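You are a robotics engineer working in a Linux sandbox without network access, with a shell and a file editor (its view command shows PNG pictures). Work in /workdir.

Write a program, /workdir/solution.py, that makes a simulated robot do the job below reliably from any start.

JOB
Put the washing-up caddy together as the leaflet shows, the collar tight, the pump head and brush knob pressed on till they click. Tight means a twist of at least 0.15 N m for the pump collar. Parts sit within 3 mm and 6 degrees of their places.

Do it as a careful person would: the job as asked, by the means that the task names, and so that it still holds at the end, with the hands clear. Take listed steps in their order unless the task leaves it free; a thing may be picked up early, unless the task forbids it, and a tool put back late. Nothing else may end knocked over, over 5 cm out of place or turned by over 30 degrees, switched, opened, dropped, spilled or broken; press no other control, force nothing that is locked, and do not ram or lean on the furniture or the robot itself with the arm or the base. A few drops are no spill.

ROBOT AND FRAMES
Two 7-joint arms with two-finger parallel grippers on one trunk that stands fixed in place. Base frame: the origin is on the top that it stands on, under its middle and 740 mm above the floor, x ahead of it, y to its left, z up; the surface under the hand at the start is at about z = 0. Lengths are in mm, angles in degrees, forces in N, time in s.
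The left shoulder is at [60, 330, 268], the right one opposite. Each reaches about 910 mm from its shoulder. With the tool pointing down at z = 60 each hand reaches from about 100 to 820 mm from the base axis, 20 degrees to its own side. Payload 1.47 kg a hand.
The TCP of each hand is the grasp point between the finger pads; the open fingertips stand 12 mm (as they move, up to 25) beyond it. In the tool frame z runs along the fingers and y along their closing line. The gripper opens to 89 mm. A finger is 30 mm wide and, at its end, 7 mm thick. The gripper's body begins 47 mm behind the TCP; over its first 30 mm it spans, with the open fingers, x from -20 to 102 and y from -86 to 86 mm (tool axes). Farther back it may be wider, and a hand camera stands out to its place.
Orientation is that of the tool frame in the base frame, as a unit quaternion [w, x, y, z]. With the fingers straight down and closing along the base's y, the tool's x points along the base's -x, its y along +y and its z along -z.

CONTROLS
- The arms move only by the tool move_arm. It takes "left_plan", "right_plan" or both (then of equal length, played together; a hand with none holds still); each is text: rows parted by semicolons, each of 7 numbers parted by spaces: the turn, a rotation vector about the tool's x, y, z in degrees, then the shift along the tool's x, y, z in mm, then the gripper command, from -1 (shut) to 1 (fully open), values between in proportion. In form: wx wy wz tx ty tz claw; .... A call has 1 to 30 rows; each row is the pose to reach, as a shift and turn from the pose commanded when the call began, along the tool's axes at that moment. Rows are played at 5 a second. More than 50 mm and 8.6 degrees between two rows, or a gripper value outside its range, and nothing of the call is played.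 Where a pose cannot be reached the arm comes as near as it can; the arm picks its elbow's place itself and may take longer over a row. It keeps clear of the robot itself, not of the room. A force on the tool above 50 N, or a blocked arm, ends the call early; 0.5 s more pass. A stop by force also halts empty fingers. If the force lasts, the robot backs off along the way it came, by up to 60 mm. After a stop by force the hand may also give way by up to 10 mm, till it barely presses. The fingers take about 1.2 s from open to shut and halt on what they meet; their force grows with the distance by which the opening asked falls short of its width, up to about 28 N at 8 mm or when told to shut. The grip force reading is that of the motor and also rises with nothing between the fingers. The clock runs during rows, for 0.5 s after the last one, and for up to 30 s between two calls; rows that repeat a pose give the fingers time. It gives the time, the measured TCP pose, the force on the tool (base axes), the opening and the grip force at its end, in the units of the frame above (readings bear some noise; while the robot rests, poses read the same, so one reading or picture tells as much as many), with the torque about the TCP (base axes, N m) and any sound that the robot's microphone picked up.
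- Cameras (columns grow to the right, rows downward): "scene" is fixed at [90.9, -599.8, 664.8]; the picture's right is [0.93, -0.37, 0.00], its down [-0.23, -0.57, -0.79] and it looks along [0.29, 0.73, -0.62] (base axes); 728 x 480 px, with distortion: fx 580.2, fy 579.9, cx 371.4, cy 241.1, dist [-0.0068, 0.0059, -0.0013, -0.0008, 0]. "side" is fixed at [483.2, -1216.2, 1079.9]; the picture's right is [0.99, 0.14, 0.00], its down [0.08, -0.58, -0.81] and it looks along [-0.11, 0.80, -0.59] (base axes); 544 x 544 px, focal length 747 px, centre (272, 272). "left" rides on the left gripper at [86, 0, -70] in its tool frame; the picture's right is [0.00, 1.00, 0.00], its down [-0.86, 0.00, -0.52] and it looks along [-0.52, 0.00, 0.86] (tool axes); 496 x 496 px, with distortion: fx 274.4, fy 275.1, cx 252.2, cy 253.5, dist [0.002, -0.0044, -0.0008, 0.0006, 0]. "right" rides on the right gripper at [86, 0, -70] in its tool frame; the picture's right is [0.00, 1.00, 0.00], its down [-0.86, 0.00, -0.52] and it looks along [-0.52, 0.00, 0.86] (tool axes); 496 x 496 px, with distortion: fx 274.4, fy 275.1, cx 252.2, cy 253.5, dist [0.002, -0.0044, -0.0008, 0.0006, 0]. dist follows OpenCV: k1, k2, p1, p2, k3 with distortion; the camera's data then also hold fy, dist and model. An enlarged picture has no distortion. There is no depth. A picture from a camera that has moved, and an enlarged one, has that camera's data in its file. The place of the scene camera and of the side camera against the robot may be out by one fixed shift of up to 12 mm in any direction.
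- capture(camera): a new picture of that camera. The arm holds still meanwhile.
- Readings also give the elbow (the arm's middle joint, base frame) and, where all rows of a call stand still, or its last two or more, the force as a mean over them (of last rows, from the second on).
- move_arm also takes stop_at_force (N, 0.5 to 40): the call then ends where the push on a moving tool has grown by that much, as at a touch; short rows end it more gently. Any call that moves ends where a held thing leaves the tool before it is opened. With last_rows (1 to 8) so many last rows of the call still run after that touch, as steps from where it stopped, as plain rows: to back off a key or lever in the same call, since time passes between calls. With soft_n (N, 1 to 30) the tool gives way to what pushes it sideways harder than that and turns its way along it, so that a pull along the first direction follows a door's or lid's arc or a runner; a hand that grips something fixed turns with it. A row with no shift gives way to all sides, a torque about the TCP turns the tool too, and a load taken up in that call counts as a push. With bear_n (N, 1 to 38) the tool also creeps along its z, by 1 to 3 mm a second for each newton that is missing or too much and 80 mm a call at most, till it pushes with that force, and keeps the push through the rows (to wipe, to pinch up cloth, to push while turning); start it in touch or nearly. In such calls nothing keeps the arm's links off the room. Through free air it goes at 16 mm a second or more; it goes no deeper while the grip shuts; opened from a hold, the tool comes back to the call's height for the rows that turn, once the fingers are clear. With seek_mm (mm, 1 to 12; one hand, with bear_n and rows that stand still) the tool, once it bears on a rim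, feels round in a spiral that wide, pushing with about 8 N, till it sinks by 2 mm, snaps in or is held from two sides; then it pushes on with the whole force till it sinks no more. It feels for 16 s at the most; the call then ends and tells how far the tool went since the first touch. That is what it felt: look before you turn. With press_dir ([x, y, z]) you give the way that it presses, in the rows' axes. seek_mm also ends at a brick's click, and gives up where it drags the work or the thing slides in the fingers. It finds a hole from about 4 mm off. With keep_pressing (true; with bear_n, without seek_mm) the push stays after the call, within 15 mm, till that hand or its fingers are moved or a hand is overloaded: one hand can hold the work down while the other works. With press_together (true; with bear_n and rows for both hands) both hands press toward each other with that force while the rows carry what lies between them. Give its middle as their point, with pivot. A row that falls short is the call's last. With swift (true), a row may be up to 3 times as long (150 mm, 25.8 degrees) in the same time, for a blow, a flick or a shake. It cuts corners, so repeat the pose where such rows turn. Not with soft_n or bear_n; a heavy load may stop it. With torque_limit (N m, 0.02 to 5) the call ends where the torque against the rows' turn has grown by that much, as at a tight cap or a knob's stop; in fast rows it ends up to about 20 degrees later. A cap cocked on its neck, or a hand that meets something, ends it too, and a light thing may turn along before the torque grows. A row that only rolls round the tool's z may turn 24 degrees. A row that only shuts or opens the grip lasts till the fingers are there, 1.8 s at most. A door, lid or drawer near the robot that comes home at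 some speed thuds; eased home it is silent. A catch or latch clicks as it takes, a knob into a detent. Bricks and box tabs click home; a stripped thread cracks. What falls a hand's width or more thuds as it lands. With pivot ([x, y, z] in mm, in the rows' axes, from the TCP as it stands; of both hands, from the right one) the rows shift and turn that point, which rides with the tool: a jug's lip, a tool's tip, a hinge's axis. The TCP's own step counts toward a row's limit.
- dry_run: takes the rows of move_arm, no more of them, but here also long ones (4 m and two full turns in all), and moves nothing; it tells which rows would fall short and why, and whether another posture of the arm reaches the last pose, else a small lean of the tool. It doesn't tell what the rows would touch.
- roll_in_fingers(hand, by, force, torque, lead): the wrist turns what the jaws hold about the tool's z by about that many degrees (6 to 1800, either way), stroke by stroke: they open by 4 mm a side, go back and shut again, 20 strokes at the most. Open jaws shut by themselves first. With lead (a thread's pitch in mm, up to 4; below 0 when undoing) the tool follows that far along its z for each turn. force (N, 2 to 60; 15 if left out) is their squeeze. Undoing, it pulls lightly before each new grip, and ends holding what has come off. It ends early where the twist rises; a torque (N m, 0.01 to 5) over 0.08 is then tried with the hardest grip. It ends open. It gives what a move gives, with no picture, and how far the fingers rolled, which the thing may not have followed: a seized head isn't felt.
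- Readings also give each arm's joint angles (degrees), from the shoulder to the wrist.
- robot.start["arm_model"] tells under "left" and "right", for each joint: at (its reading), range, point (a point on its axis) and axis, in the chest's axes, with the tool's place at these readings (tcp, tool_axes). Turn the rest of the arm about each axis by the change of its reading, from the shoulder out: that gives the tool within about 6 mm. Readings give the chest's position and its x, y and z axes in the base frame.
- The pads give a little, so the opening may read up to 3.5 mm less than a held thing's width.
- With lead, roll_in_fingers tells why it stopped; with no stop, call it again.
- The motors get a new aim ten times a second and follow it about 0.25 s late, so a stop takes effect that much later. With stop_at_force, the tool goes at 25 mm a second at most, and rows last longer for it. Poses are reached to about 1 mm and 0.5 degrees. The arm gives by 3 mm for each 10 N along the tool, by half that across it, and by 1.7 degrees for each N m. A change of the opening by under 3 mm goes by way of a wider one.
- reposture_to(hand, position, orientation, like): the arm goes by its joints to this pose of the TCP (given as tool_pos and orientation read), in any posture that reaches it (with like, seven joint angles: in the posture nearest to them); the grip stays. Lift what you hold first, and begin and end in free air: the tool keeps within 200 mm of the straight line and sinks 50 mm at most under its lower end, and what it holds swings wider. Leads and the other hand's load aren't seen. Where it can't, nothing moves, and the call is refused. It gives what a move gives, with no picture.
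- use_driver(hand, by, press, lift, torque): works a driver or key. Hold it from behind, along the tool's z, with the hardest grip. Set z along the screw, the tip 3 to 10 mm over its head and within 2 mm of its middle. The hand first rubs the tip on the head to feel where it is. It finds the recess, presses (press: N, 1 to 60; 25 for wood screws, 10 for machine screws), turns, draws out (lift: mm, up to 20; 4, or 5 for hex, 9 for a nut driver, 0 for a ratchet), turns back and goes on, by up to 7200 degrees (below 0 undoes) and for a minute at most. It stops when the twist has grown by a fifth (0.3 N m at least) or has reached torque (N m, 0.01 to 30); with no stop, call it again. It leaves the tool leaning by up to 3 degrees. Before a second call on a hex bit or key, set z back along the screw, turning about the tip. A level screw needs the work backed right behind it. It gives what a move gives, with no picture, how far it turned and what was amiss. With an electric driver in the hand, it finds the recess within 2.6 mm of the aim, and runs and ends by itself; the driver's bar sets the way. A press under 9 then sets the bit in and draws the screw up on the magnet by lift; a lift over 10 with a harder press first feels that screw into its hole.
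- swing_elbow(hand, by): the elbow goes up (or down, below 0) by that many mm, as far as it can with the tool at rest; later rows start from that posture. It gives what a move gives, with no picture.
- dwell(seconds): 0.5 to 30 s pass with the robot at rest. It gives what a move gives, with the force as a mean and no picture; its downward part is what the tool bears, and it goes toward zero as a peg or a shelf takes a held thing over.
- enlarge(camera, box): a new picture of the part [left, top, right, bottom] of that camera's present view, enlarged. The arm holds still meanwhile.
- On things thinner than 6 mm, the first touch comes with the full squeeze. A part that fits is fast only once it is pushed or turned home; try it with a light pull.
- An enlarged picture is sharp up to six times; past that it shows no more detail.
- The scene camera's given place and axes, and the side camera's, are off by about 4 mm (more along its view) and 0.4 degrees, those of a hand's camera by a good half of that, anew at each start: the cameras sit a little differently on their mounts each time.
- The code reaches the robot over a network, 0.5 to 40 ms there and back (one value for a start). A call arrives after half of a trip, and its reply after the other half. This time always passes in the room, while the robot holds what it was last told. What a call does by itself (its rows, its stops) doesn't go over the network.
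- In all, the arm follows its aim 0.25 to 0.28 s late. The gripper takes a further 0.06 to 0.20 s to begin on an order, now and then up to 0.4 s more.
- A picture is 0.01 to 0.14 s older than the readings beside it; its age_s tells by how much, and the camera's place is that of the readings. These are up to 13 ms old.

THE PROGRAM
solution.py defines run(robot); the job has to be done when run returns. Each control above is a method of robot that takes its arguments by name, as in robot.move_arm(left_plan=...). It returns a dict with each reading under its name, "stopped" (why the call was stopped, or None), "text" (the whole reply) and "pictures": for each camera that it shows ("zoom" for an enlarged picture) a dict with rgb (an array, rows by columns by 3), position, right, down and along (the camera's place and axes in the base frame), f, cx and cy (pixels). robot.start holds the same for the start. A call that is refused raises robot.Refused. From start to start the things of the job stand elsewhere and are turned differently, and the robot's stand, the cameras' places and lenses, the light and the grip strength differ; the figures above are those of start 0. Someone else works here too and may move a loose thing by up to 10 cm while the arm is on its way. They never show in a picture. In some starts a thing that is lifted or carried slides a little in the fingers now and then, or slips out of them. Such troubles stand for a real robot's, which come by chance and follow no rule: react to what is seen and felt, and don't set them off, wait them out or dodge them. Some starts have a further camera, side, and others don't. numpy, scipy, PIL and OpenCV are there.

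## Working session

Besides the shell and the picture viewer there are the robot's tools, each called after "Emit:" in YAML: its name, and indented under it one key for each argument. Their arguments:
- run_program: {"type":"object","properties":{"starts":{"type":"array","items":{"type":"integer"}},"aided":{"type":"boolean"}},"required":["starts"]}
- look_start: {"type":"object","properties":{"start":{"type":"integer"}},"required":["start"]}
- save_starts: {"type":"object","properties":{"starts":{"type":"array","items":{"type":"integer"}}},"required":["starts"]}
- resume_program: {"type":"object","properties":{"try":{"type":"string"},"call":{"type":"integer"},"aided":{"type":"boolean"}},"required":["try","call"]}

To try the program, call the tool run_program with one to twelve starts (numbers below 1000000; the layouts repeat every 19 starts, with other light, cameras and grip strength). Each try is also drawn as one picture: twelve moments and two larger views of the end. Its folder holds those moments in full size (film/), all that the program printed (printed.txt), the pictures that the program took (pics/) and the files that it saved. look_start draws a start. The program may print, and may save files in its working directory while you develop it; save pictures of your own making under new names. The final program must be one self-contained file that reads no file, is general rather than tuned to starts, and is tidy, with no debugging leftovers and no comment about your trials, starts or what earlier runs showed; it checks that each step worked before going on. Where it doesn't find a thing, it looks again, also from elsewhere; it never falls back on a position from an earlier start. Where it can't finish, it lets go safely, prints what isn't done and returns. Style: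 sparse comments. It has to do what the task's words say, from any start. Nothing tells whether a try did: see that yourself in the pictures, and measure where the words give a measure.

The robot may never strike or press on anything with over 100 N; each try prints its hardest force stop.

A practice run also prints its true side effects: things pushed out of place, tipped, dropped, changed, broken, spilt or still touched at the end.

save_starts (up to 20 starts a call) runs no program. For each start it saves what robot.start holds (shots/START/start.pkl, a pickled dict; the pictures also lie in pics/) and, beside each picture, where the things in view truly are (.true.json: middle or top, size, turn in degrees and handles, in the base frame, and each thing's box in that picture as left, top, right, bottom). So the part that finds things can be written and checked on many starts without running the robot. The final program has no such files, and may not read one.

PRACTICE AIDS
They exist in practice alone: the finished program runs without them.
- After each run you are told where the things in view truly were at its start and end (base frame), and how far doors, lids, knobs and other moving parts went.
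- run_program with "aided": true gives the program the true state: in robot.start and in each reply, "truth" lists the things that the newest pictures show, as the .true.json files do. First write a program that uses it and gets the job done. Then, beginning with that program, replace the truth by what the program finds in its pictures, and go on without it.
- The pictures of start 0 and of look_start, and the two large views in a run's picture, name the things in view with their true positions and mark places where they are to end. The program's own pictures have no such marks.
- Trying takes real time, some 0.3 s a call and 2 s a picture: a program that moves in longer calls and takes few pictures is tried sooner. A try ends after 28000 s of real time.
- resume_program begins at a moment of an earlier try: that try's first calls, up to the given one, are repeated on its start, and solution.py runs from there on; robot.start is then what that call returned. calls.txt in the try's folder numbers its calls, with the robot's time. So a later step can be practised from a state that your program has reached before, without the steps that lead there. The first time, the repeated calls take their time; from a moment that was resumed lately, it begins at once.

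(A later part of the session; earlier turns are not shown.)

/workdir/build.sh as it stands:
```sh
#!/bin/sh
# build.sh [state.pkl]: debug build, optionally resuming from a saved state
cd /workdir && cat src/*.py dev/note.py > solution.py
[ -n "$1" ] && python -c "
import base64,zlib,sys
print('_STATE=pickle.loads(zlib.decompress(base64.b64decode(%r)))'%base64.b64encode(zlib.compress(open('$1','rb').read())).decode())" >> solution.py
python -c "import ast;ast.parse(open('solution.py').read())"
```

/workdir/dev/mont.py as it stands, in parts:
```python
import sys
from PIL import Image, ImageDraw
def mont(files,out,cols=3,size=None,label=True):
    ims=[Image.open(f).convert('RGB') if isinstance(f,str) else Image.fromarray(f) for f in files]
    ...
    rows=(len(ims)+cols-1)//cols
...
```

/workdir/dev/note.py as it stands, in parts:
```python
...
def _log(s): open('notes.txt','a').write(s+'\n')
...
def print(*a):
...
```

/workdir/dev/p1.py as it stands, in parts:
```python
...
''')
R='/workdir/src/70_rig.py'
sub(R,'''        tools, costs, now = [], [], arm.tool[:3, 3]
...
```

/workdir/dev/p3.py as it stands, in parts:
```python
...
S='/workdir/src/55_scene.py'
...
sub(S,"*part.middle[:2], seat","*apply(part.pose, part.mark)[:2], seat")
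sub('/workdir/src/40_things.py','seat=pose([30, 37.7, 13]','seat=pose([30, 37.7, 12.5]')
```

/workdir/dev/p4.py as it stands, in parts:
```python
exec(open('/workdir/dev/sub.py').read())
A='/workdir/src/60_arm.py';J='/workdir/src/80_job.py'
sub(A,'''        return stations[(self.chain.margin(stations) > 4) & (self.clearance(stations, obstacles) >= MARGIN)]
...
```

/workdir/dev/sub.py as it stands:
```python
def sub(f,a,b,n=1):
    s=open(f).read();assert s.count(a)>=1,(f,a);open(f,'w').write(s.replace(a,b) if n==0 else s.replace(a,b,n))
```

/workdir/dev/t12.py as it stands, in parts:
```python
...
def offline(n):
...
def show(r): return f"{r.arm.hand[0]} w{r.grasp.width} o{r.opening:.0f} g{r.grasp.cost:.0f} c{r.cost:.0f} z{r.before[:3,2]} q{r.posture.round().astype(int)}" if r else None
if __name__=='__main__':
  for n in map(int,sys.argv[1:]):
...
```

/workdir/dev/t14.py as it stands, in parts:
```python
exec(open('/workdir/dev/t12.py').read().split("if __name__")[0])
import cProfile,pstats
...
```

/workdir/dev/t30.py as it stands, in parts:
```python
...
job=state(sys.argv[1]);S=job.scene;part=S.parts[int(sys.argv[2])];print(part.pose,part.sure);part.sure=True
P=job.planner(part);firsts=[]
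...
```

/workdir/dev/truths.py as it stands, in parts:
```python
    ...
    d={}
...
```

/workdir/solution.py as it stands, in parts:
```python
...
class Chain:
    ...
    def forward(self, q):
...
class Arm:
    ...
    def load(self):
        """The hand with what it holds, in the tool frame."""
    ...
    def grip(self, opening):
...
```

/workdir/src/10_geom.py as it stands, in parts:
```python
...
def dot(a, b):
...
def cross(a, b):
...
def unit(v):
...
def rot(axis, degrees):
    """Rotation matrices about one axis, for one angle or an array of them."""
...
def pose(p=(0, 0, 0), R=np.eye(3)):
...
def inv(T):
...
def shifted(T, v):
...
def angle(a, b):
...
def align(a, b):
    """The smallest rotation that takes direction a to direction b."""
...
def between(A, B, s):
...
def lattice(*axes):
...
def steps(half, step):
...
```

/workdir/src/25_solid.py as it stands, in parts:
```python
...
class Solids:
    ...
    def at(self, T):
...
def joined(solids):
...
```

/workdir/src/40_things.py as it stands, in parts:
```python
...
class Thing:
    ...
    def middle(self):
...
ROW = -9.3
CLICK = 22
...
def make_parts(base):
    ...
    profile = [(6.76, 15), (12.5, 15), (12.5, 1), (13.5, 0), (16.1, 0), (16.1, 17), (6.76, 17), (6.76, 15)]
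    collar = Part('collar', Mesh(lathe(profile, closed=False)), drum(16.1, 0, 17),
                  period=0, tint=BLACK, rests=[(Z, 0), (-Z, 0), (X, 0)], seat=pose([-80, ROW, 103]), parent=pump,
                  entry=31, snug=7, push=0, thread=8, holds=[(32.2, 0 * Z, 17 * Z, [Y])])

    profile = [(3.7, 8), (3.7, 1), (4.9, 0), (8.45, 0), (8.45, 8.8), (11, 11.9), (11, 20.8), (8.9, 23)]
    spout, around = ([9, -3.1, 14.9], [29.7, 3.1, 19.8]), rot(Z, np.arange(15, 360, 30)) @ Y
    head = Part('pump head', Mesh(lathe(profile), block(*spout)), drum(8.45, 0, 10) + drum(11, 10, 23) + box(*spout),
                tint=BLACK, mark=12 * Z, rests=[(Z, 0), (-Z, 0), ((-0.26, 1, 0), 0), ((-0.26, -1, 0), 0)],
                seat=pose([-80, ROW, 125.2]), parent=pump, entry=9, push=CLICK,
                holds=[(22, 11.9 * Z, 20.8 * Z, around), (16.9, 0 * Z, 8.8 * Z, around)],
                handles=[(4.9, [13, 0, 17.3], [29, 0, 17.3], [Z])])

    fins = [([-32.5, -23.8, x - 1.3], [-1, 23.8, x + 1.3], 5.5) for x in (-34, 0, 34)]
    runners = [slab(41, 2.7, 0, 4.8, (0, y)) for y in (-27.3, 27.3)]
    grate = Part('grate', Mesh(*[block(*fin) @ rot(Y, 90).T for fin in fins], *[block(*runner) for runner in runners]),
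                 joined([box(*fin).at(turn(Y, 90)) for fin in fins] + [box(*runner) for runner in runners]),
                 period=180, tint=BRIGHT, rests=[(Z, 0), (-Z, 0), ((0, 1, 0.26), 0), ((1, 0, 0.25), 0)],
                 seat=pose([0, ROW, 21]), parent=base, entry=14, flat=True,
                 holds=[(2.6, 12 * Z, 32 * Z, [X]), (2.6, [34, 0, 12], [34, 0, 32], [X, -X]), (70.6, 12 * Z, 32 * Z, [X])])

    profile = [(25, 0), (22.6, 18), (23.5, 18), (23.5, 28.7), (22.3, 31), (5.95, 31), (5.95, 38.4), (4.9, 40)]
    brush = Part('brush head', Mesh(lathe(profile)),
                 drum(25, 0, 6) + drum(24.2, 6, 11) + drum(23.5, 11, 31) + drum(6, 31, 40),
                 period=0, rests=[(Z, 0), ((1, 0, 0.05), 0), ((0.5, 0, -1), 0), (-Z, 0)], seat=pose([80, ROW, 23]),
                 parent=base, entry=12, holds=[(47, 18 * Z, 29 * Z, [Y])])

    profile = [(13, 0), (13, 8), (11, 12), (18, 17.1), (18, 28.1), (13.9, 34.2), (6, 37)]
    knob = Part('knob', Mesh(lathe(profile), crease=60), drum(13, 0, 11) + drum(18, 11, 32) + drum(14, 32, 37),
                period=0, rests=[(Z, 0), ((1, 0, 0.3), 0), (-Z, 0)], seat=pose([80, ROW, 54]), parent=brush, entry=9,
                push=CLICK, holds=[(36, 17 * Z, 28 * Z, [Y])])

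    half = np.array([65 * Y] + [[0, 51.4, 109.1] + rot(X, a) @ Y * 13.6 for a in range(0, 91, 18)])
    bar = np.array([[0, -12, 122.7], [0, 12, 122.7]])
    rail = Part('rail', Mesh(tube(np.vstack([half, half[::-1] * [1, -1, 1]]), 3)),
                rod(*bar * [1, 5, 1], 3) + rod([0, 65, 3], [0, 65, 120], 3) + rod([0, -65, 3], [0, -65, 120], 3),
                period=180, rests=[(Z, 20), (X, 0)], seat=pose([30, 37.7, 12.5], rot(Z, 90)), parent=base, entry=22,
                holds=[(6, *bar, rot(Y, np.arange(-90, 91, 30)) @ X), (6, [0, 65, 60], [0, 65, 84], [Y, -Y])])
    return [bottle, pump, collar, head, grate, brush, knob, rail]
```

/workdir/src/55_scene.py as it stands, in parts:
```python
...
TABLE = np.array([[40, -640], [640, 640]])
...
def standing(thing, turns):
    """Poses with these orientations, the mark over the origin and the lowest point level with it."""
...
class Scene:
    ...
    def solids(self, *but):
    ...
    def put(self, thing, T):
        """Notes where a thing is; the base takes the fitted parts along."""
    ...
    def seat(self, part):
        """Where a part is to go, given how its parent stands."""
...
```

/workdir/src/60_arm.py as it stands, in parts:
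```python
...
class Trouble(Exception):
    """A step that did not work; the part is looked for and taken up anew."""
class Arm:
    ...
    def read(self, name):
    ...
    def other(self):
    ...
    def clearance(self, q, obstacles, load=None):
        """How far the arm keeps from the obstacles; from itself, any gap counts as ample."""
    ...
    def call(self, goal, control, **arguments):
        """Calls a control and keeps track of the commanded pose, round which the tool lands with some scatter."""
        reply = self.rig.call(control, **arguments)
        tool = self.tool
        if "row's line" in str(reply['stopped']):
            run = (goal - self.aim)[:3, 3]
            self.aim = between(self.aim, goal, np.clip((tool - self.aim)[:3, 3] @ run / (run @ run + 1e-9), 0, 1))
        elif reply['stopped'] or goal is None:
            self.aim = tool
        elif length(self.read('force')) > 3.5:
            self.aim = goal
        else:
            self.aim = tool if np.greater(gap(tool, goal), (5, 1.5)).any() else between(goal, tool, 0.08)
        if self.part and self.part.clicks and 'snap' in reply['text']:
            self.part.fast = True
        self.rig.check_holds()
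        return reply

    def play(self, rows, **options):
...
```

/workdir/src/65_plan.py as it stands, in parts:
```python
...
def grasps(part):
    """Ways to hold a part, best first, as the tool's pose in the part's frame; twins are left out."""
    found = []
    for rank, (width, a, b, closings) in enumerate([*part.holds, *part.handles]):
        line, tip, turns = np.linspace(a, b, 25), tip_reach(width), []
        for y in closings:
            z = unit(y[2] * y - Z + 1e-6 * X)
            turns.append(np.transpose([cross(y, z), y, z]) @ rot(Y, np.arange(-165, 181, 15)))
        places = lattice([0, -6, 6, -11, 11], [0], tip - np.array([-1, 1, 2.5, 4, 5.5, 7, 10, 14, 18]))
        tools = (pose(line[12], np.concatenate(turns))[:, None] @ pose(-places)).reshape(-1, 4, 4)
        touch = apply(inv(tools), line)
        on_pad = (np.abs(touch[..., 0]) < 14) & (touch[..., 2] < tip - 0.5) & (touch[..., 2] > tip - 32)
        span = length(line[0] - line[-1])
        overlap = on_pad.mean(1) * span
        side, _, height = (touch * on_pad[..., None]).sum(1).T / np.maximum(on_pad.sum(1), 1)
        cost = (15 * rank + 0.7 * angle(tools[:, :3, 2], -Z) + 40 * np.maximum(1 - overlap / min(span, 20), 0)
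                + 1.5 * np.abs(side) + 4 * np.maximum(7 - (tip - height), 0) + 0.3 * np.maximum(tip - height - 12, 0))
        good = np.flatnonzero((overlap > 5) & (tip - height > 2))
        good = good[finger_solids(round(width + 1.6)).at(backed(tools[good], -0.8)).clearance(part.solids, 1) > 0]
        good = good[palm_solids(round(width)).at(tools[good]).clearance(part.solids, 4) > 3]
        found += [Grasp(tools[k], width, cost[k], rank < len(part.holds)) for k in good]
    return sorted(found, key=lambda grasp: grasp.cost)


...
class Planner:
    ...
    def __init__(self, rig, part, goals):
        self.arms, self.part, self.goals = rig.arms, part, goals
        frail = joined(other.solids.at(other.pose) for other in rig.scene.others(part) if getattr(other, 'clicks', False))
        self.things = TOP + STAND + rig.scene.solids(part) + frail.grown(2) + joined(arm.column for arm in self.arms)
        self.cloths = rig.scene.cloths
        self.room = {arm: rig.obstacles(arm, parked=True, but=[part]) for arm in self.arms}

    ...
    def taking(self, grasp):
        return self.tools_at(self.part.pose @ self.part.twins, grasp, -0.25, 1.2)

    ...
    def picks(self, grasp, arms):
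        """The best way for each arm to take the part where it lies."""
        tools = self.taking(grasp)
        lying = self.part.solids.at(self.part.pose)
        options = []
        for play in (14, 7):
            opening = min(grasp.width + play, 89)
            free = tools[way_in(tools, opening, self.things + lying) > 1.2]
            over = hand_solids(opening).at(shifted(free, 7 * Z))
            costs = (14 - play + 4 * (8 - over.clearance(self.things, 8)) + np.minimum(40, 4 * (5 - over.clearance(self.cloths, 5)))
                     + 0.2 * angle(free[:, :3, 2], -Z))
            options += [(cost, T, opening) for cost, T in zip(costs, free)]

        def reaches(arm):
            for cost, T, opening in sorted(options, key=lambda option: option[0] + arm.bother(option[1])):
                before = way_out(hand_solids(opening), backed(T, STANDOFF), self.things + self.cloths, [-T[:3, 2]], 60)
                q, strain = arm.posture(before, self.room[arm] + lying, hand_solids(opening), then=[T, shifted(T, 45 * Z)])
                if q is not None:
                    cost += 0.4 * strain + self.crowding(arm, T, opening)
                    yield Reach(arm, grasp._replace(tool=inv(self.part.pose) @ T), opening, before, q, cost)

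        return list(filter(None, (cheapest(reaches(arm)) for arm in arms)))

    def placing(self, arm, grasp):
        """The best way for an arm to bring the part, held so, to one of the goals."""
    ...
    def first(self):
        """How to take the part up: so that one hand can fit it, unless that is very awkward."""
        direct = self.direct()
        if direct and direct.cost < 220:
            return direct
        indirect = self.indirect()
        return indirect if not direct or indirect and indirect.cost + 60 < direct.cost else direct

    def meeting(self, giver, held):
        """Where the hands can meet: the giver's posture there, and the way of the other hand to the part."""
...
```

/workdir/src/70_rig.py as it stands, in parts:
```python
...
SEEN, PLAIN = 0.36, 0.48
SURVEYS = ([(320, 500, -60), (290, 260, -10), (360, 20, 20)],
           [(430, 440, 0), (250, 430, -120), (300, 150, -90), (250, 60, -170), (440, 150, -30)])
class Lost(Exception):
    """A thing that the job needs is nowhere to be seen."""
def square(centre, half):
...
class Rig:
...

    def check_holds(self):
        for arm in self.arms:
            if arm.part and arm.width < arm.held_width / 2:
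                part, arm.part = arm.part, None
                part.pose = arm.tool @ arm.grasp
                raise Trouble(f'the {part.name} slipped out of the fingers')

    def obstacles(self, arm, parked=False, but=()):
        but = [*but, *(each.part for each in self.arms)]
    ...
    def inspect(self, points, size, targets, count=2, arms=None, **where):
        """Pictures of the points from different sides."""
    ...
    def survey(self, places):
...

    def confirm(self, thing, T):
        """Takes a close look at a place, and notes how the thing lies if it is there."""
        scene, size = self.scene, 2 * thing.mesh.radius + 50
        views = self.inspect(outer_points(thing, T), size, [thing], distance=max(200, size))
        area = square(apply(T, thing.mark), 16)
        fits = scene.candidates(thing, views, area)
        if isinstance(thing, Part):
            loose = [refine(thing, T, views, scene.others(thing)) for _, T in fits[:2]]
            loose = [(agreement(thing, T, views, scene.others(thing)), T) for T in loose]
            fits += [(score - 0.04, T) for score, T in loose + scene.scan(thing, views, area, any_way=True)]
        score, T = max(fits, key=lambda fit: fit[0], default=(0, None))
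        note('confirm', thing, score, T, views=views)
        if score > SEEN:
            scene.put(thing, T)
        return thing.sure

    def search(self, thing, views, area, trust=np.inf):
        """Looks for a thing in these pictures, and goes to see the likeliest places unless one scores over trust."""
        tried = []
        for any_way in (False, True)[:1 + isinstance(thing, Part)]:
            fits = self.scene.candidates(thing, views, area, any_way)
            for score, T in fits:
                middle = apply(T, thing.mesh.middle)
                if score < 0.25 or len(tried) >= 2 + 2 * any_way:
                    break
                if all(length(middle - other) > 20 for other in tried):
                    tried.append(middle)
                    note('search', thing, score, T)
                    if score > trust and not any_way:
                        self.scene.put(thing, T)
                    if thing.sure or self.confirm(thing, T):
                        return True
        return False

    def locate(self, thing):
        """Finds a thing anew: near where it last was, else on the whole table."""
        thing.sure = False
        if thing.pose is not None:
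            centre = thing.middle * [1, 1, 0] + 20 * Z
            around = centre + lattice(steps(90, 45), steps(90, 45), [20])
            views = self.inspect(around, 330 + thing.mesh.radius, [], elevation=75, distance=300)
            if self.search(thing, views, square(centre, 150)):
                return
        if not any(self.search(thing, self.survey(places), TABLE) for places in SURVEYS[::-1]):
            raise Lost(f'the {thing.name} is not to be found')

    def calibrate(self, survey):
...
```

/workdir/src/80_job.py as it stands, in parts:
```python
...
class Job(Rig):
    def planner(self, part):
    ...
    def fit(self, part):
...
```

```bash
cd /workdir; cat > /tmp/p.py <<'EOF'
exec(open('dev/sub.py').read())
# drop position
sub('src/70_rig.py',"""    def check_holds(self):
        for arm in self.arms:
            if arm.part and arm.width < arm.held_width / 2:
                part, arm.part = arm.part, None
                part.pose = arm.tool @ arm.grasp
                raise Trouble(f'the {part.name} slipped out of the fingers')

""","")
sub('src/60_arm.py',"""        reply = self.rig.call(control, **arguments)
        tool = self.tool
""","""        start = self.tool
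        reply = self.rig.call(control, **arguments)
        tool = self.tool
""")
sub('src/60_arm.py',"""        self.rig.check_holds()
        return reply
""","""        self.check_hold(between(start, tool, 0.5))
        self.other.check_hold(self.other.tool)
        return reply

    def check_hold(self, tool):
        if self.part and self.width < self.held_width / 2:
            part, self.part = self.part, None
            part.pose = tool @ self.grasp
            raise Trouble(f'the {part.name} slipped out of the fingers')
""")
# stricter confirmation first
sub('src/70_rig.py',"def confirm(self, thing, T):","def confirm(self, thing, T, least):")
sub('src/70_rig.py',"""        if score > SEEN:
            scene.put(thing, T)
        return thing.sure""","""        if score > least:
            scene.put(thing, T)
        return thing.sure""")
sub('src/70_rig.py',"def search(self, thing, views, area, trust=np.inf):","def search(self, thing, views, area, trust=np.inf, least=PLAIN):")
sub('src/70_rig.py',"self.confirm(thing, T):","self.confirm(thing, T, least):")
sub('src/70_rig.py',"""        if thing.pose is not None:
            centre = thing.middle * [1, 1, 0] + 20 * Z
            around = centre + lattice(steps(90, 45), steps(90, 45), [20])
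            views = self.inspect(around, 330 + thing.mesh.radius, [], elevation=75, distance=300)
            if self.search(thing, views, square(centre, 150)):
                return
        if not any(self.search(thing, self.survey(places), TABLE) for places in SURVEYS[::-1]):
            raise Lost(f'the {thing.name} is not to be found')
""","""        for least, elevation in ((PLAIN, 75), (SEEN, 50)):
            if thing.pose is not None:
                centre = thing.middle * [1, 1, 0] + 20 * Z
                around = centre + lattice(steps(90, 45), steps(90, 45), [20])
                views = self.inspect(around, 330 + thing.mesh.radius, [], elevation=elevation, distance=300)
                if self.search(thing, views, square(centre, 150), least=least):
                    return
            if any(self.search(thing, self.survey(places), TABLE, least=least) for places in SURVEYS[::-1]):
                return
        raise Lost(f'the {thing.name} is not to be found')
""")
sub('src/65_plan.py',"[0, -6, 6, -11, 11]","[0, -6, 6, -11, 11, -13, 13]")
EOF
python /tmp/p.py; python dev/t30.py runs/031_start9/s240.pkl 3 25; cat > dev/t32.py <<'EOF'
# planning coverage for dropped parts
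src=open('/workdir/dev/t12.py').read().split("if __name__")[0];exec(src)
rng=np.random.default_rng(int(os.environ.get('SEED',0)))
from scipy.spatial import ConvexHull
def settle(part,up):
    V=part.mesh.vertices;H=ConvexHull(V);n=-H.equations[:,:3]
    return n[np.argmax(n@unit(up))]
for idx in map(int,sys.argv[1:]):
  for rep in range(int(os.environ.get('R',3))):
    n=int(rng.integers(19));job=offline(n);S=job.scene
    for p in S.parts[:idx]: p.pose=S.seat(p);p.sure=True;S.fit(p)
    part=S.parts[idx]
    for up,sink in part.rests:
        if sink: continue
        u=settle(part,up);part.sure=False
        while True:
            R=rot(Z,rng.uniform(0,360))@align(u,Z);T=standing(part,R[None])[0]
            T=shifted(T,[rng.uniform(150,480),rng.uniform(-330,330),0])
            if part.solids.at(T).clearance(S.solids()+S.cloths+joined(a.column for a in job.arms))>12: break
        S.put(part,T);t0=time.time();P=job.planner(part);r=P.first()
        s=f'{part.name:10s} L{n} up{u} at{part.middle[:2].round()} {show(r)}'
        if r:
            a=r.arm;job.reading[a.hand+'_width']=r.grasp.width;a.part=part;a.grasp=inv(r.grasp.tool);a.held_width=r.grasp.width;a.firm=r.grasp.firm;part.sure=False
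            pl=a.firm and P.placing(a,a.held)
            if pl: s+=' direct'
            else: q,m=P.meeting(a,a.held);s+=' MEET '+(f'c{m.cost:.0f} g{m.grasp.cost:.0f} w{m.grasp.width}' if m else 'FAILS')
            a.part=None;job.reading[a.hand+'_width']=89
        print(s,f'{time.time()-t0:.0f}s',flush=True)
EOF
(timeout 550 python dev/t32.py 0 1 2 3 > /tmp/a.txt 2>&1 &  timeout 550 python dev/t32.py 4 5 6 7 > /tmp/b.txt 2>&1; wait); cat /tmp/a.txt /tmp/b.txt | sed 's/ z\[.*\] q\[[^]]*\]//'
```

```text
[[ -0.9   0.2  -0.4 403.9]
 [  0.3  -0.3  -0.9 247.8]
 [ -0.3  -0.9   0.2  22.4]
 [  0.    0.    0.    1. ]] False
9 1468
52 16.9 [ -5.4 -20.   -3.5] [ 0.3  0.9 -0.3] [ 1.  -0.3  0. ] 43 0.0
     l w16.9 o24 g102 c16 z[ 0.  0. -1.] q[ 11. -12.   3. 152.  -3.  39. -98.] place 26
     r w16.9 o31 g102 c60 z[ 0.  0. -1.] q[ 91.  60. -57.  67.  49.  73. 152.] place 28
52 16.9 [ -5.4 -20.   -3.5] [ 0.3  0.9 -0.3] [-1.   0.3  0. ] 43 0.0
     l w16.9 o31 g102 c5 z[ 0.  0. -1.] q[ 11. -12.   3. 152.  -3.  39.  82.] place 23
     r w16.9 o31 g102 c36 z[ 0.  0. -1.] q[55. 46.  7. 70. -7. 62. -3.] place 15
58 16.9 [ -5.7 -21.4  -3.1] [ 0.3  0.9 -0.3] [ 1.  -0.3  0. ] 43 0.0
     l w16.9 o31 g108 c20 z[ 0.  0. -1.] q[ 11. -13.   3. 152.  -3.  40. -98.] place 23
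     r w16.9 o31 g108 c56 z[ 0.  0. -1.] q[ 91.  60. -57.  67.  49.  73. 152.] place 27
58 16.9 [ -5.7 -21.4  -3.1] [ 0.3  0.9 -0.3] [-1.   0.3  0. ] 43 0.0
     l w16.9 o31 g108 c14 z[ 0.  0. -1.] q[ 11. -13.   3. 152.  -3.  40.  82.] place 27
     r w16.9 o31 g108 c32 z[ 0.  0. -1.] q[55. 46.  7. 70. -7. 62. -3.] place 20
64 16.9 [ -6.1 -22.8  -2.7] [ 0.3  0.9 -0.3] [ 1.  -0.3  0. ] 43 0.0
     l w16.9 o31 g114 c10 z[ 0.  0. -1.] q[ 11. -13.   2. 151.  -3.  40. -98.] place 22
     r w16.9 o31 g114 c48 z[ 0.  0. -1.] q[ 91.  60. -57.  67.  49.  73. 152.] place 21
64 16.9 [ -6.1 -22.8  -2.7] [ 0.3  0.9 -0.3] [-1.   0.3  0. ] 43 0.0
     l w16.9 o24 g114 c12 z[ 0.  0. -1.] q[ 11. -13.   2. 151.  -3.  40.  82.] place 28
     r w16.9 o31 g114 c27 z[ 0.  0. -1.] q[55. 46.  7. 70. -7. 62. -3.] place 31
69 4.9 [ 21.1 -22.9  17.3] [0.3 1.  0. ] [0. 0. 1.] 17 0.0
70 16.9 [ -6.5 -24.2  -2.3] [ 0.3  0.9 -0.3] [ 1.  -0.3  0. ] 43 0.0
     l w16.9 o31 g120 c21 z[ 0.  0. -1.] q[ 12. -13.   2. 151.  -3.  40. -98.] place 34
     r w16.9 o31 g120 c53 z[ 0.  0. -1.] q[ 91.  60. -57.  67.  49.  74. 152.] place 22
70 16.9 [ -6.5 -24.2  -2.3] [ 0.3  0.9 -0.3] [-1.   0.3  0. ] 43 0.0
     l w16.9 o31 g120 c14 z[ 0.  0. -1.] q[ 12. -13.   2. 151.  -3.  40.  82.] place 17
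     r w16.9 o31 g120 c39 z[ 0.  0. -1.] q[55. 46.  7. 70. -7. 62. -3.] place 31
None l w16.9 o31 g102 c108 z[ 0.  0. -1.] q[ 11. -12.   3. 152.  -3.  39.  82.] 1.8521368503570557
bottle     L16 up[-0. -0.  1.] at[ 164. -319.] r w51.4 o65 g24 c59 direct 1s
bottle     L16 up[ 1. -0. -0.] at[151. 236.] l w51.4 o65 g93 c94 MEET c150 g0 w51.4 2s
bottle     L12 up[-0. -0.  1.] at[479. 317.] l w51.4 o65 g0 c24 direct 0s
bottle     L12 up[ 1. -0. -0.] at[478. 296.] l w51.4 o65 g63 c35 MEET c156 g27 w51.4 3s
bottle     L0 up[-0. -0.  1.] at[287. 155.] r w51.4 o65 g0 c24 direct 0s
bottle     L0 up[ 1. -0. -0.] at[421. -13.] r w51.4 o65 g33 c79 direct 1s
pump       L8 up[0.99 0.13 0.1 ] at[131. 112.] l w12.1 o26 g43 c110 direct 1s
pump       L5 up[0.99 0.13 0.1 ] at[413.  62.] r w12.1 o26 g88 c123 direct 1s
pump       L0 up[0.99 0.13 0.1 ] at[351. 185.] l w12.1 o26 g87 c119 direct 1s
collar     L5 up[-0. -0.  1.] at[171. 149.] r w32.2 o46 g5 c45 direct 0s
collar     L5 up[ 0.  0. -1.] at[ 192. -281.] r w32.2 o46 g139 c136 MEET c205 g71 w32.2 4s
collar     L5 up[0.99 0.13 0.  ] at[437.  88.] l w32.2 o46 g58 c111 direct 6s
collar     L3 up[-0. -0.  1.] at[204. 115.] r w32.2 o46 g5 c47 direct 0s
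collar     L3 up[ 0.  0. -1.] at[215. 203.] r w32.2 o46 g134 c82 MEET c188 g55 w32.2 3s
collar     L3 up[0.99 0.13 0.  ] at[414. -12.] l w32.2 o46 g53 c107 direct 4s
collar     L15 up[-0. -0.  1.] at[426. -78.] r w32.2 o46 g5 c45 direct 0s
collar     L15 up[ 0.  0. -1.] at[385.  46.] l w32.2 o46 g134 c74 MEET c188 g55 w32.2 4s
collar     L15 up[0.99 0.13 0.  ] at[399. -40.] r w32.2 o46 g58 c110 direct 4s
pump head  L15 up[-0. -0.  1.] at[184. 144.] r w22 o36 g0 c33 direct 1s
pump head  L15 up[-0. -0. -1.] at[381. -94.] l w16.9 o31 g156 c51 MEET c245 g6 w22 4s
pump head  L15 up[-0.27  0.96 -0.  ] at[419.  34.] l w16.9 o31 g100 c57 MEET c174 g6 w22 2s
pump head  L15 up[-0.27 -0.96  0.  ] at[382.  89.] r w16.9 o31 g100 c60 MEET c129 g6 w22 3s
pump head  L14 up[-0. -0.  1.] at[240.  53.] l w22 o36 g0 c22 direct 1s
pump head  L14 up[-0. -0. -1.] at[ 183. -317.] r w16.9 o24 g164 c179 MEET c249 g23 w22 8s
pump head  L14 up[-0.27  0.96 -0.  ] at[207. 307.] l w16.9 o24 g100 c118 MEET c174 g6 w22 3s
pump head  L14 up[-0.27 -0.96  0.  ] at[ 173. -105.] l w16.9 o31 g100 c58 MEET c145 g6 w22 2s
pump head  L11 up[-0. -0.  1.] at[427. -79.] r w22 o36 g0 c24 direct 1s
pump head  L11 up[-0. -0. -1.] at[392. 121.] r w16.9 o24 g156 c61 MEET c301 g6 w22 3s
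pump head  L11 up[-0.27  0.96 -0.  ] at[475.  40.] l w16.9 o31 g100 c59 MEET c154 g6 w22 2s
pump head  L11 up[-0.27 -0.96  0.  ] at[347.  30.] l w16.9 o31 g100 c55 MEET c138 g6 w22 2s
grate      L16 up[0. 0. 1.] at[151. 236.] l w2.6 o17 g32 c116 direct 2s
grate      L16 up[-0.  0. -1.] at[ 159. -248.] r w2.6 o10 g143 c181 MEET c248 g32 w2.6 2s
grate      L16 up[-0.  1.  0.] at[ 356. -275.] r w2.6 o17 g41 c99 direct 1s
grate      L16 up[1. 0. 0.] at[299. 196.] None 0s
grate      L12 up[0. 0. 1.] at[478. 296.] l w2.6 o17 g32 c71 direct 1s
grate      L12 up[-0.  0. -1.] at[400.  -2.] r w2.6 o17 g134 c55 MEET c277 g32 w2.6 1s
grate      L12 up[-0.  1.  0.] at[292.  -7.] l w2.6 o17 g41 c95 direct 2s
grate      L12 up[1. 0. 0.] at[ 406. -126.] None 0s
grate      L18 up[0. 0. 1.] at[387.  96.] l w2.6 o17 g28 c66 direct 1s
grate      L18 up[-0.  0. -1.] at[352. 108.] l w2.6 o17 g134 c51 MEET c406 g32 w2.6 1s
grate      L18 up[-0.  1.  0.] at[152. 146.] r w2.6 o17 g41 c105 direct 2s
grate      L18 up[1. 0. 0.] at[367. 124.] None 0s
brush head L5 up[-0. -0.  1.] at[188. 112.] r w47 o61 g0 c40 direct 0s
brush head L5 up[ 0.99  0.13 -0.05] at[210. -52.] l w47 o61 g77 c132 direct 5s
brush head L5 up[ 0.46  0.06 -0.89] at[189. -48.] l w47 o61 g122 c39 MEET c181 g9 w47 1s
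brush head L5 up[-0. -0. -1.] at[197. 164.] r w47 o61 g146 c91 MEET c232 g9 w47 1s
brush head L4 up[-0. -0.  1.] at[204. 125.] r w47 o61 g0 c38 direct 0s
brush head L4 up[ 0.99  0.13 -0.05] at[ 189. -167.] r w47 o61 g82 c148 direct 3s
brush head L4 up[ 0.46  0.06 -0.89] at[174. 186.] r w47 o61 g122 c37 MEET c195 g9 w47 1s
brush head L4 up[-0. -0. -1.] at[193. -88.] l w47 o61 g146 c90 MEET c175 g0 w47 1s
brush head L12 up[-0. -0.  1.] at[ 370. -185.] r w47 o61 g0 c41 direct 0s
brush head L12 up[ 0.99  0.13 -0.05] at[ 412. -111.] l w47 o61 g63 c24 MEET c157 g0 w47 2s
brush head L12 up[ 0.46  0.06 -0.89] at[389. -16.] l w47 o61 g122 c35 MEET c212 g0 w47 1s
brush head L12 up[-0. -0. -1.] at[ 365. -149.] l w47 o61 g146 c88 MEET c175 g0 w47 1s
knob       L5 up[-0. -0.  1.] at[155. 144.] r w36 o50 g0 c32 direct 0s
knob       L5 up[0.95 0.13 0.28] at[433. -22.] l w36 o50 g32 c70 direct 0s
knob       L5 up[ 0.  0. -1.] at[ 190. -248.] r w36 o50 g126 c66 MEET FAILS 3s
knob       L14 up[-0. -0.  1.] at[473. -53.] r w36 o50 g0 c25 direct 0s
knob       L14 up[0.95 0.13 0.28] at[240.  43.] r w36 o50 g42 c83 direct 4s
knob       L14 up[ 0.  0. -1.] at[ 216. -307.] r w36 o50 g126 c65 MEET FAILS 3s
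knob       L12 up[-0. -0.  1.] at[477. 277.] l w36 o50 g0 c29 direct 0s
knob       L12 up[0.95 0.13 0.28] at[ 345. -193.] r w36 o50 g30 c70 direct 1s
knob       L12 up[ 0.  0. -1.] at[249. 314.] r w36 o50 g126 c27 MEET FAILS 2s
rail       L18 up[ 1. -0.  0.] at[ 479. -278.] None 4s
rail       L18 up[ 1. -0.  0.] at[ 467. -328.] None 4s
rail       L13 up[ 1. -0.  0.] at[226. 153.] None 4s
```

```bash
cd /workdir; cat > dev/t33.py <<'EOF'
exec(open('/workdir/dev/env.py').read())
from scipy.spatial import ConvexHull
S=Scene();rng=np.random.default_rng(0)
for p in S.parts:
    t=p.mesh.vertices[p.mesh.faces];v=dot(t[:,0],cross(t[:,1],t[:,2]))/6;com=(t.sum(1)/4*v[:,None]).sum(0)/v.sum()
    V=p.mesh.vertices[ConvexHull(p.mesh.vertices).vertices]-com
    U=unit(rng.normal(size=(600,3)))
    for it in range(700):
        h=-(U@V.T).min(1);C=unit(U[:,None]+rng.normal(size=(len(U),6,3))*0.02);hc=-(C@V.T).min(2);k=hc.argmin(1);b=hc[np.arange(len(U)),k]<h
        U[b]=C[np.arange(len(U)),k][b]
    if p.period==0: U=np.c_[np.hypot(U[:,0],U[:,1]),0*U[:,0],U[:,2]]
    if p.period==180: U[:,:2]=np.abs(U[:,:2])
    if p.period==90: U[:,:2]=-np.sort(-np.abs(U[:,:2]),1)
    out=[]
    while len(U):
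        m=angle(U,U[0])<6;out.append((m.sum()/6,U[m].mean(0)));U=U[~m]
    print(p.name,com,[(round(a),tuple(u.round(2).tolist())) for a,u in sorted(out,key=lambda o:-o[0]) if a>=1])
EOF
python dev/t33.py
```

```text
bottle [-0.   -0.   41.69] [(91, (1.0, 0.0, -0.0)), (7, (0.0, 0.0, 1.0)), (2, (0.0, 0.0, -1.0))]
pump [ 0.   -0.   74.02] [(100, (1.0, 0.0, 0.1))]
collar [ 0.  -0.   9.4] [(45, (1.0, 0.0, -0.0)), (30, (0.0, 0.0, -1.0)), (25, (0.0, 0.0, 1.0))]
pump head [ 1.69 -0.   13.57] [(24, (-0.0, -0.0, -1.0)), (15, (-0.27, 0.96, 0.0)), (13, (-0.27, -0.96, 0.0)), (11, (-0.29, 0.93, 0.21)), (9, (-0.29, -0.93, 0.21)), (8, (-0.0, -0.0, 1.0)), (2, (0.92, -0.38, 0.0)), (2, (-0.57, 0.07, 0.82)), (2, (-0.57, -0.07, 0.82)), (2, (-0.22, -0.69, -0.69)), (2, (0.97, 0.13, 0.21)), (2, (-0.22, 0.69, -0.69)), (2, (0.79, -0.61, 0.0)), (1, (0.9, 0.37, 0.21)), (1, (-0.55, 0.23, 0.81)), (1, (0.99, -0.13, 0.0))]
grate [ 0.   -0.   12.87] [(32, (0.0, 0.0, 1.0)), (30, (0.0, 0.96, -0.27)), (24, (0.0, 0.0, -1.0)), (14, (0.98, 0.0, -0.2))]
brush head [-0.    0.   15.52] [(55, (1.0, 0.0, -0.05)), (24, (0.0, 0.0, 1.0)), (20, (0.46, 0.0, -0.89))]
knob [ 0.    0.   19.73] [(35, (0.96, 0.0, 0.28)), (29, (1.0, 0.0, 0.0)), (14, (0.0, 0.0, -1.0)), (13, (0.83, 0.0, -0.56)), (9, (0.0, 0.0, 1.0))]
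rail [ 0.   -0.   81.15] [(100, (1.0, 0.0, -0.0))]
```

```bash
cd /workdir; cat > /tmp/p.py <<'EOF'
exec(open('dev/sub.py').read())
sub('src/40_things.py',"""rests=[(Z, 0), (-Z, 0), ((-0.26, 1, 0), 0), ((-0.26, -1, 0), 0)],
""","""
                rests=[(Z, 0), (-Z, 0), *[((-0.29, y, z), 0) for y in (1, -1) for z in (0, 0.22)]],
""")
sub('src/40_things.py',"mark=12 * Z, \n","mark=12 * Z,\n")
sub('src/40_things.py',"((0, 1, 0.26), 0), ((1, 0, 0.25), 0)","((0, 1, -0.28), 0), ((1, 0, -0.2), 0)")
sub('src/40_things.py',"((1, 0, 0.05), 0), ((0.5, 0, -1), 0), (-Z, 0)]","((1, 0, -0.05), 0), ((0.5, 0, -1), 0)]")
sub('src/40_things.py',"rests=[(Z, 0), ((1, 0, 0.3), 0), (-Z, 0)], seat=pose([80, ROW, 54]), parent=brush, entry=9,\n                push=CLICK, holds=[(36, 17 * Z, 28 * Z, [Y])])",
"rests=[(Z, 0), ((1, 0, 0.3), 0), (X, 0), ((1, 0, -0.67), 0), (-Z, 0)], seat=pose([80, ROW, 54]),\n                parent=brush, entry=9, push=CLICK, holds=[(36, 17 * Z, 28 * Z, [Y])], handles=[(26, 0 * Z, 8 * Z, [Y])])")
sub('src/70_rig.py',"if score > trust and not any_way:","if score > trust and not any_way and T[2, 2] > 0.99:")
sub('src/65_plan.py',"""        self.cloths = rig.scene.cloths
""","""        self.cloths, self.least_room = rig.scene.cloths, 1.2
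""")
sub('src/65_plan.py',"-0.25, 1.2)","-0.25, self.least_room)")
sub('src/65_plan.py',"self.things + lying) > 1.2]","self.things + lying) > self.least_room]")
sub('src/65_plan.py',"""        direct = self.direct()
        if direct and direct.cost < 220:
            return direct
        indirect = self.indirect()
        return indirect if not direct or indirect and indirect.cost + 60 < direct.cost else direct
""","""        for self.least_room in (1.2, 0.1):
            direct = self.direct()
            indirect = None if direct and direct.cost < 220 else self.indirect()
            if direct or indirect:
                return indirect if not direct or indirect and indirect.cost + 60 < direct.cost else direct
        return None
""")
EOF
python /tmp/p.py; (R=4 timeout 550 python dev/t32.py 4 6 > /tmp/a.txt 2>&1 &  R=8 timeout 550 python dev/t32.py 7 > /tmp/b.txt 2>&1; wait); cat /tmp/a.txt /tmp/b.txt | sed 's/ z\[.*\] q\[[^]]*\]//'
```

```text
grate      L16 up[0. 0. 1.] at[151. 236.] l w2.6 o17 g32 c116 direct 2s
grate      L16 up[-0.  0. -1.] at[ 159. -248.] r w2.6 o10 g143 c181 MEET c248 g32 w2.6 2s
grate      L16 up[ 0.    0.96 -0.27] at[ 356. -275.] r w2.6 o17 g52 c106 direct 1s
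grate      L16 up[ 0.98 -0.   -0.2 ] at[299. 196.] None 1s
grate      L12 up[0. 0. 1.] at[478. 296.] l w2.6 o17 g32 c71 direct 1s
grate      L12 up[-0.  0. -1.] at[400.  -2.] r w2.6 o17 g134 c55 MEET c277 g32 w2.6 1s
grate      L12 up[ 0.    0.96 -0.27] at[292.  -7.] l w2.6 o17 g41 c107 direct 1s
grate      L12 up[ 0.98 -0.   -0.2 ] at[264. 327.] None 1s
grate      L13 up[0. 0. 1.] at[212. 114.] l w2.6 o17 g32 c69 direct 2s
grate      L13 up[-0.  0. -1.] at[174.  -0.] r w2.6 o17 g134 c53 MEET c277 g32 w2.6 1s
grate      L13 up[ 0.    0.96 -0.27] at[208. -74.] l w2.6 o17 g103 c94 MEET c150 g47 w2.6 6s
grate      L13 up[ 0.98 -0.   -0.2 ] at[ 174. -284.] None 1s
grate      L6 up[0. 0. 1.] at[181.  52.] l w2.6 o17 g28 c67 direct 1s
grate      L6 up[-0.  0. -1.] at[192. 149.] r w2.6 o17 g134 c55 MEET c278 g32 w2.6 1s
grate      L6 up[ 0.    0.96 -0.27] at[ 461. -198.] l w2.6 o17 g103 c103 MEET c147 g47 w2.6 2s
grate      L6 up[ 0.98 -0.   -0.2 ] at[ 334. -322.] None 1s
knob       L2 up[-0. -0.  1.] at[231.  49.] l w36 o50 g0 c26 direct 0s
knob       L2 up[0.95 0.13 0.28] at[ 174. -318.] r w36 o43 g37 c208 direct 2s
knob       L2 up[ 0.99 -0.13 -0.  ] at[177. -97.] r w36 o50 g42 c86 direct 3s
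knob       L2 up[ 0.82 -0.11 -0.56] at[421. -72.] r w36 o43 g93 c61 MEET c138 g0 w36 3s
knob       L2 up[ 0.  0. -1.] at[179. -49.] r w36 o50 g126 c17 MEET c272 g0 w36 2s
knob       L13 up[-0. -0.  1.] at[ 152. -117.] l w36 o50 g0 c28 direct 0s
knob       L13 up[0.95 0.13 0.28] at[287.  75.] l w36 o50 g32 c71 direct 1s
knob       L13 up[ 0.99 -0.13 -0.  ] at[343. 154.] l w36 o50 g54 c105 direct 1s
knob       L13 up[ 0.82 -0.11 -0.56] at[278.  82.] r w36 o50 g84 c23 MEET c155 g0 w36 3s
knob       L13 up[ 0.  0. -1.] at[248.  49.] l w36 o50 g126 c11 MEET c272 g0 w36 2s
knob       L3 up[-0. -0.  1.] at[ 199. -145.] l w36 o50 g0 c28 direct 0s
knob       L3 up[0.95 0.13 0.28] at[ 284. -128.] r w36 o50 g27 c64 direct 0s
knob       L3 up[ 0.99 -0.13 -0.  ] at[ 365. -155.] r w36 o43 g42 c104 direct 4s
knob       L3 up[ 0.82 -0.11 -0.56] at[ 199. -250.] l w36 o50 g94 c33 MEET c199 g37 w36 3s
knob       L3 up[ 0.  0. -1.] at[157. -83.] l w36 o50 g126 c15 MEET c271 g0 w36 3s
knob       L2 up[-0. -0.  1.] at[221. -95.] r w36 o50 g0 c29 direct 0s
knob       L2 up[0.95 0.13 0.28] at[ 152. -209.] r w36 o50 g32 c70 direct 3s
knob       L2 up[ 0.99 -0.13 -0.  ] at[ 158. -208.] l w36 o50 g42 c90 direct 3s
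knob       L2 up[ 0.82 -0.11 -0.56] at[ 212. -121.] r w36 o50 g90 c158 direct 2s
knob       L2 up[ 0.  0. -1.] at[ 175. -324.] r w36 o50 g115 c82 MEET c250 g0 w36 5s
rail       L16 up[ 1. -0.  0.] at[ 457. -303.] r w6 o20 g81 c125 direct 5s
rail       L12 up[ 1. -0.  0.] at[473. 313.] l w6 o20 g81 c115 direct 5s
rail       L7 up[ 1. -0.  0.] at[174. -16.] r w6 o20 g100 c161 direct 8s
rail       L9 up[ 1. -0.  0.] at[159. 110.] l w6 o20 g81 c193 direct 7s
rail       L16 up[ 1. -0.  0.] at[ 426. -320.] r w6 o20 g81 c128 direct 5s
rail       L4 up[ 1. -0.  0.] at[ 201. -135.] l w6 o20 g81 c137 direct 7s
rail       L3 up[ 1. -0.  0.] at[ 157. -183.] l w6 o20 g81 c137 direct 7s
rail       L18 up[ 1. -0.  0.] at[ 476. -290.] r w6 o20 g96 c48 MEET c118 g0 w6 10s
```

```bash
cd /workdir; cat > /tmp/p.py <<'EOF'
exec(open('dev/sub.py').read())
sub('src/40_things.py',"(70.6, 12 * Z, 32 * Z, [X])])","(70.6, 12 * Z, 32 * Z, [X])],\n                 handles=[(60, [15, 0, 2.4], [41, 0, 2.4], [Y, -Y])])")
EOF
python /tmp/p.py; cat > dev/drop.py <<'EOF'
import os,json
_START=int(os.getcwd().split('start')[-1].split('_')[0]) if 'start' in os.getcwd() else -1
_DROPS=json.load(open('/workdir/dev/drops.json')).get(str(_START),[]) if not _STATE else []
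_rep=Arm.reposture
def _d(self,q,T):
    if self.part and self.part.name in _DROPS and not self.other.part and self.other.parked:
        _DROPS.remove(self.part.name);s=np.random.default_rng(_START+len(_DROPS)).uniform(0.3,1);q=self.joints+s*(q-self.joints)
        _rep(self,q,self.chain.forward(q));_log(f'FORCED DROP {self.part.name} at {self.tool[:3,3]}')
        self.grip(self.width+15);self.grip(0)
    return _rep(self,q,T)
Arm.reposture=_d
EOF
sed -i 's#cat src/\*.py dev/note.py > solution.py#cat src/*.py dev/note.py > solution.py#' build.sh
cat > buildd.sh <<'EOF'
#!/bin/sh
cd /workdir && ./build.sh && cat dev/drop.py >> solution.py
EOF
chmod +x buildd.sh; python - <<'EOF'
import json
A=['bottle','pump','collar','pump head','grate','brush head','knob','rail']
json.dump({'38':A[1::2],'39':A[0::2],'40':A[1::2],'41':A[0::2],'42':['pump','collar','knob','rail'],'43':['pump','brush head','knob','rail']},open('/workdir/dev/drops.json','w'))
EOF
R=3 python dev/t32.py 4 | sed 's/ z\[.*\] q\[[^]]*\]//' | grep "0.98"; ./buildd.sh
```

```text
grate      L16 up[ 0.98 -0.   -0.2 ] at[299. 196.] l w60 o74 g119 c92 MEET c131 g25 w2.6 2s
grate      L12 up[ 0.98 -0.   -0.2 ] at[264. 327.] r w60 o74 g119 c100 MEET c183 g25 w2.6 2s
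grate      L13 up[ 0.98 -0.   -0.2 ] at[ 174. -284.] r w60 o74 g130 c138 MEET c196 g25 w2.6 2s
```

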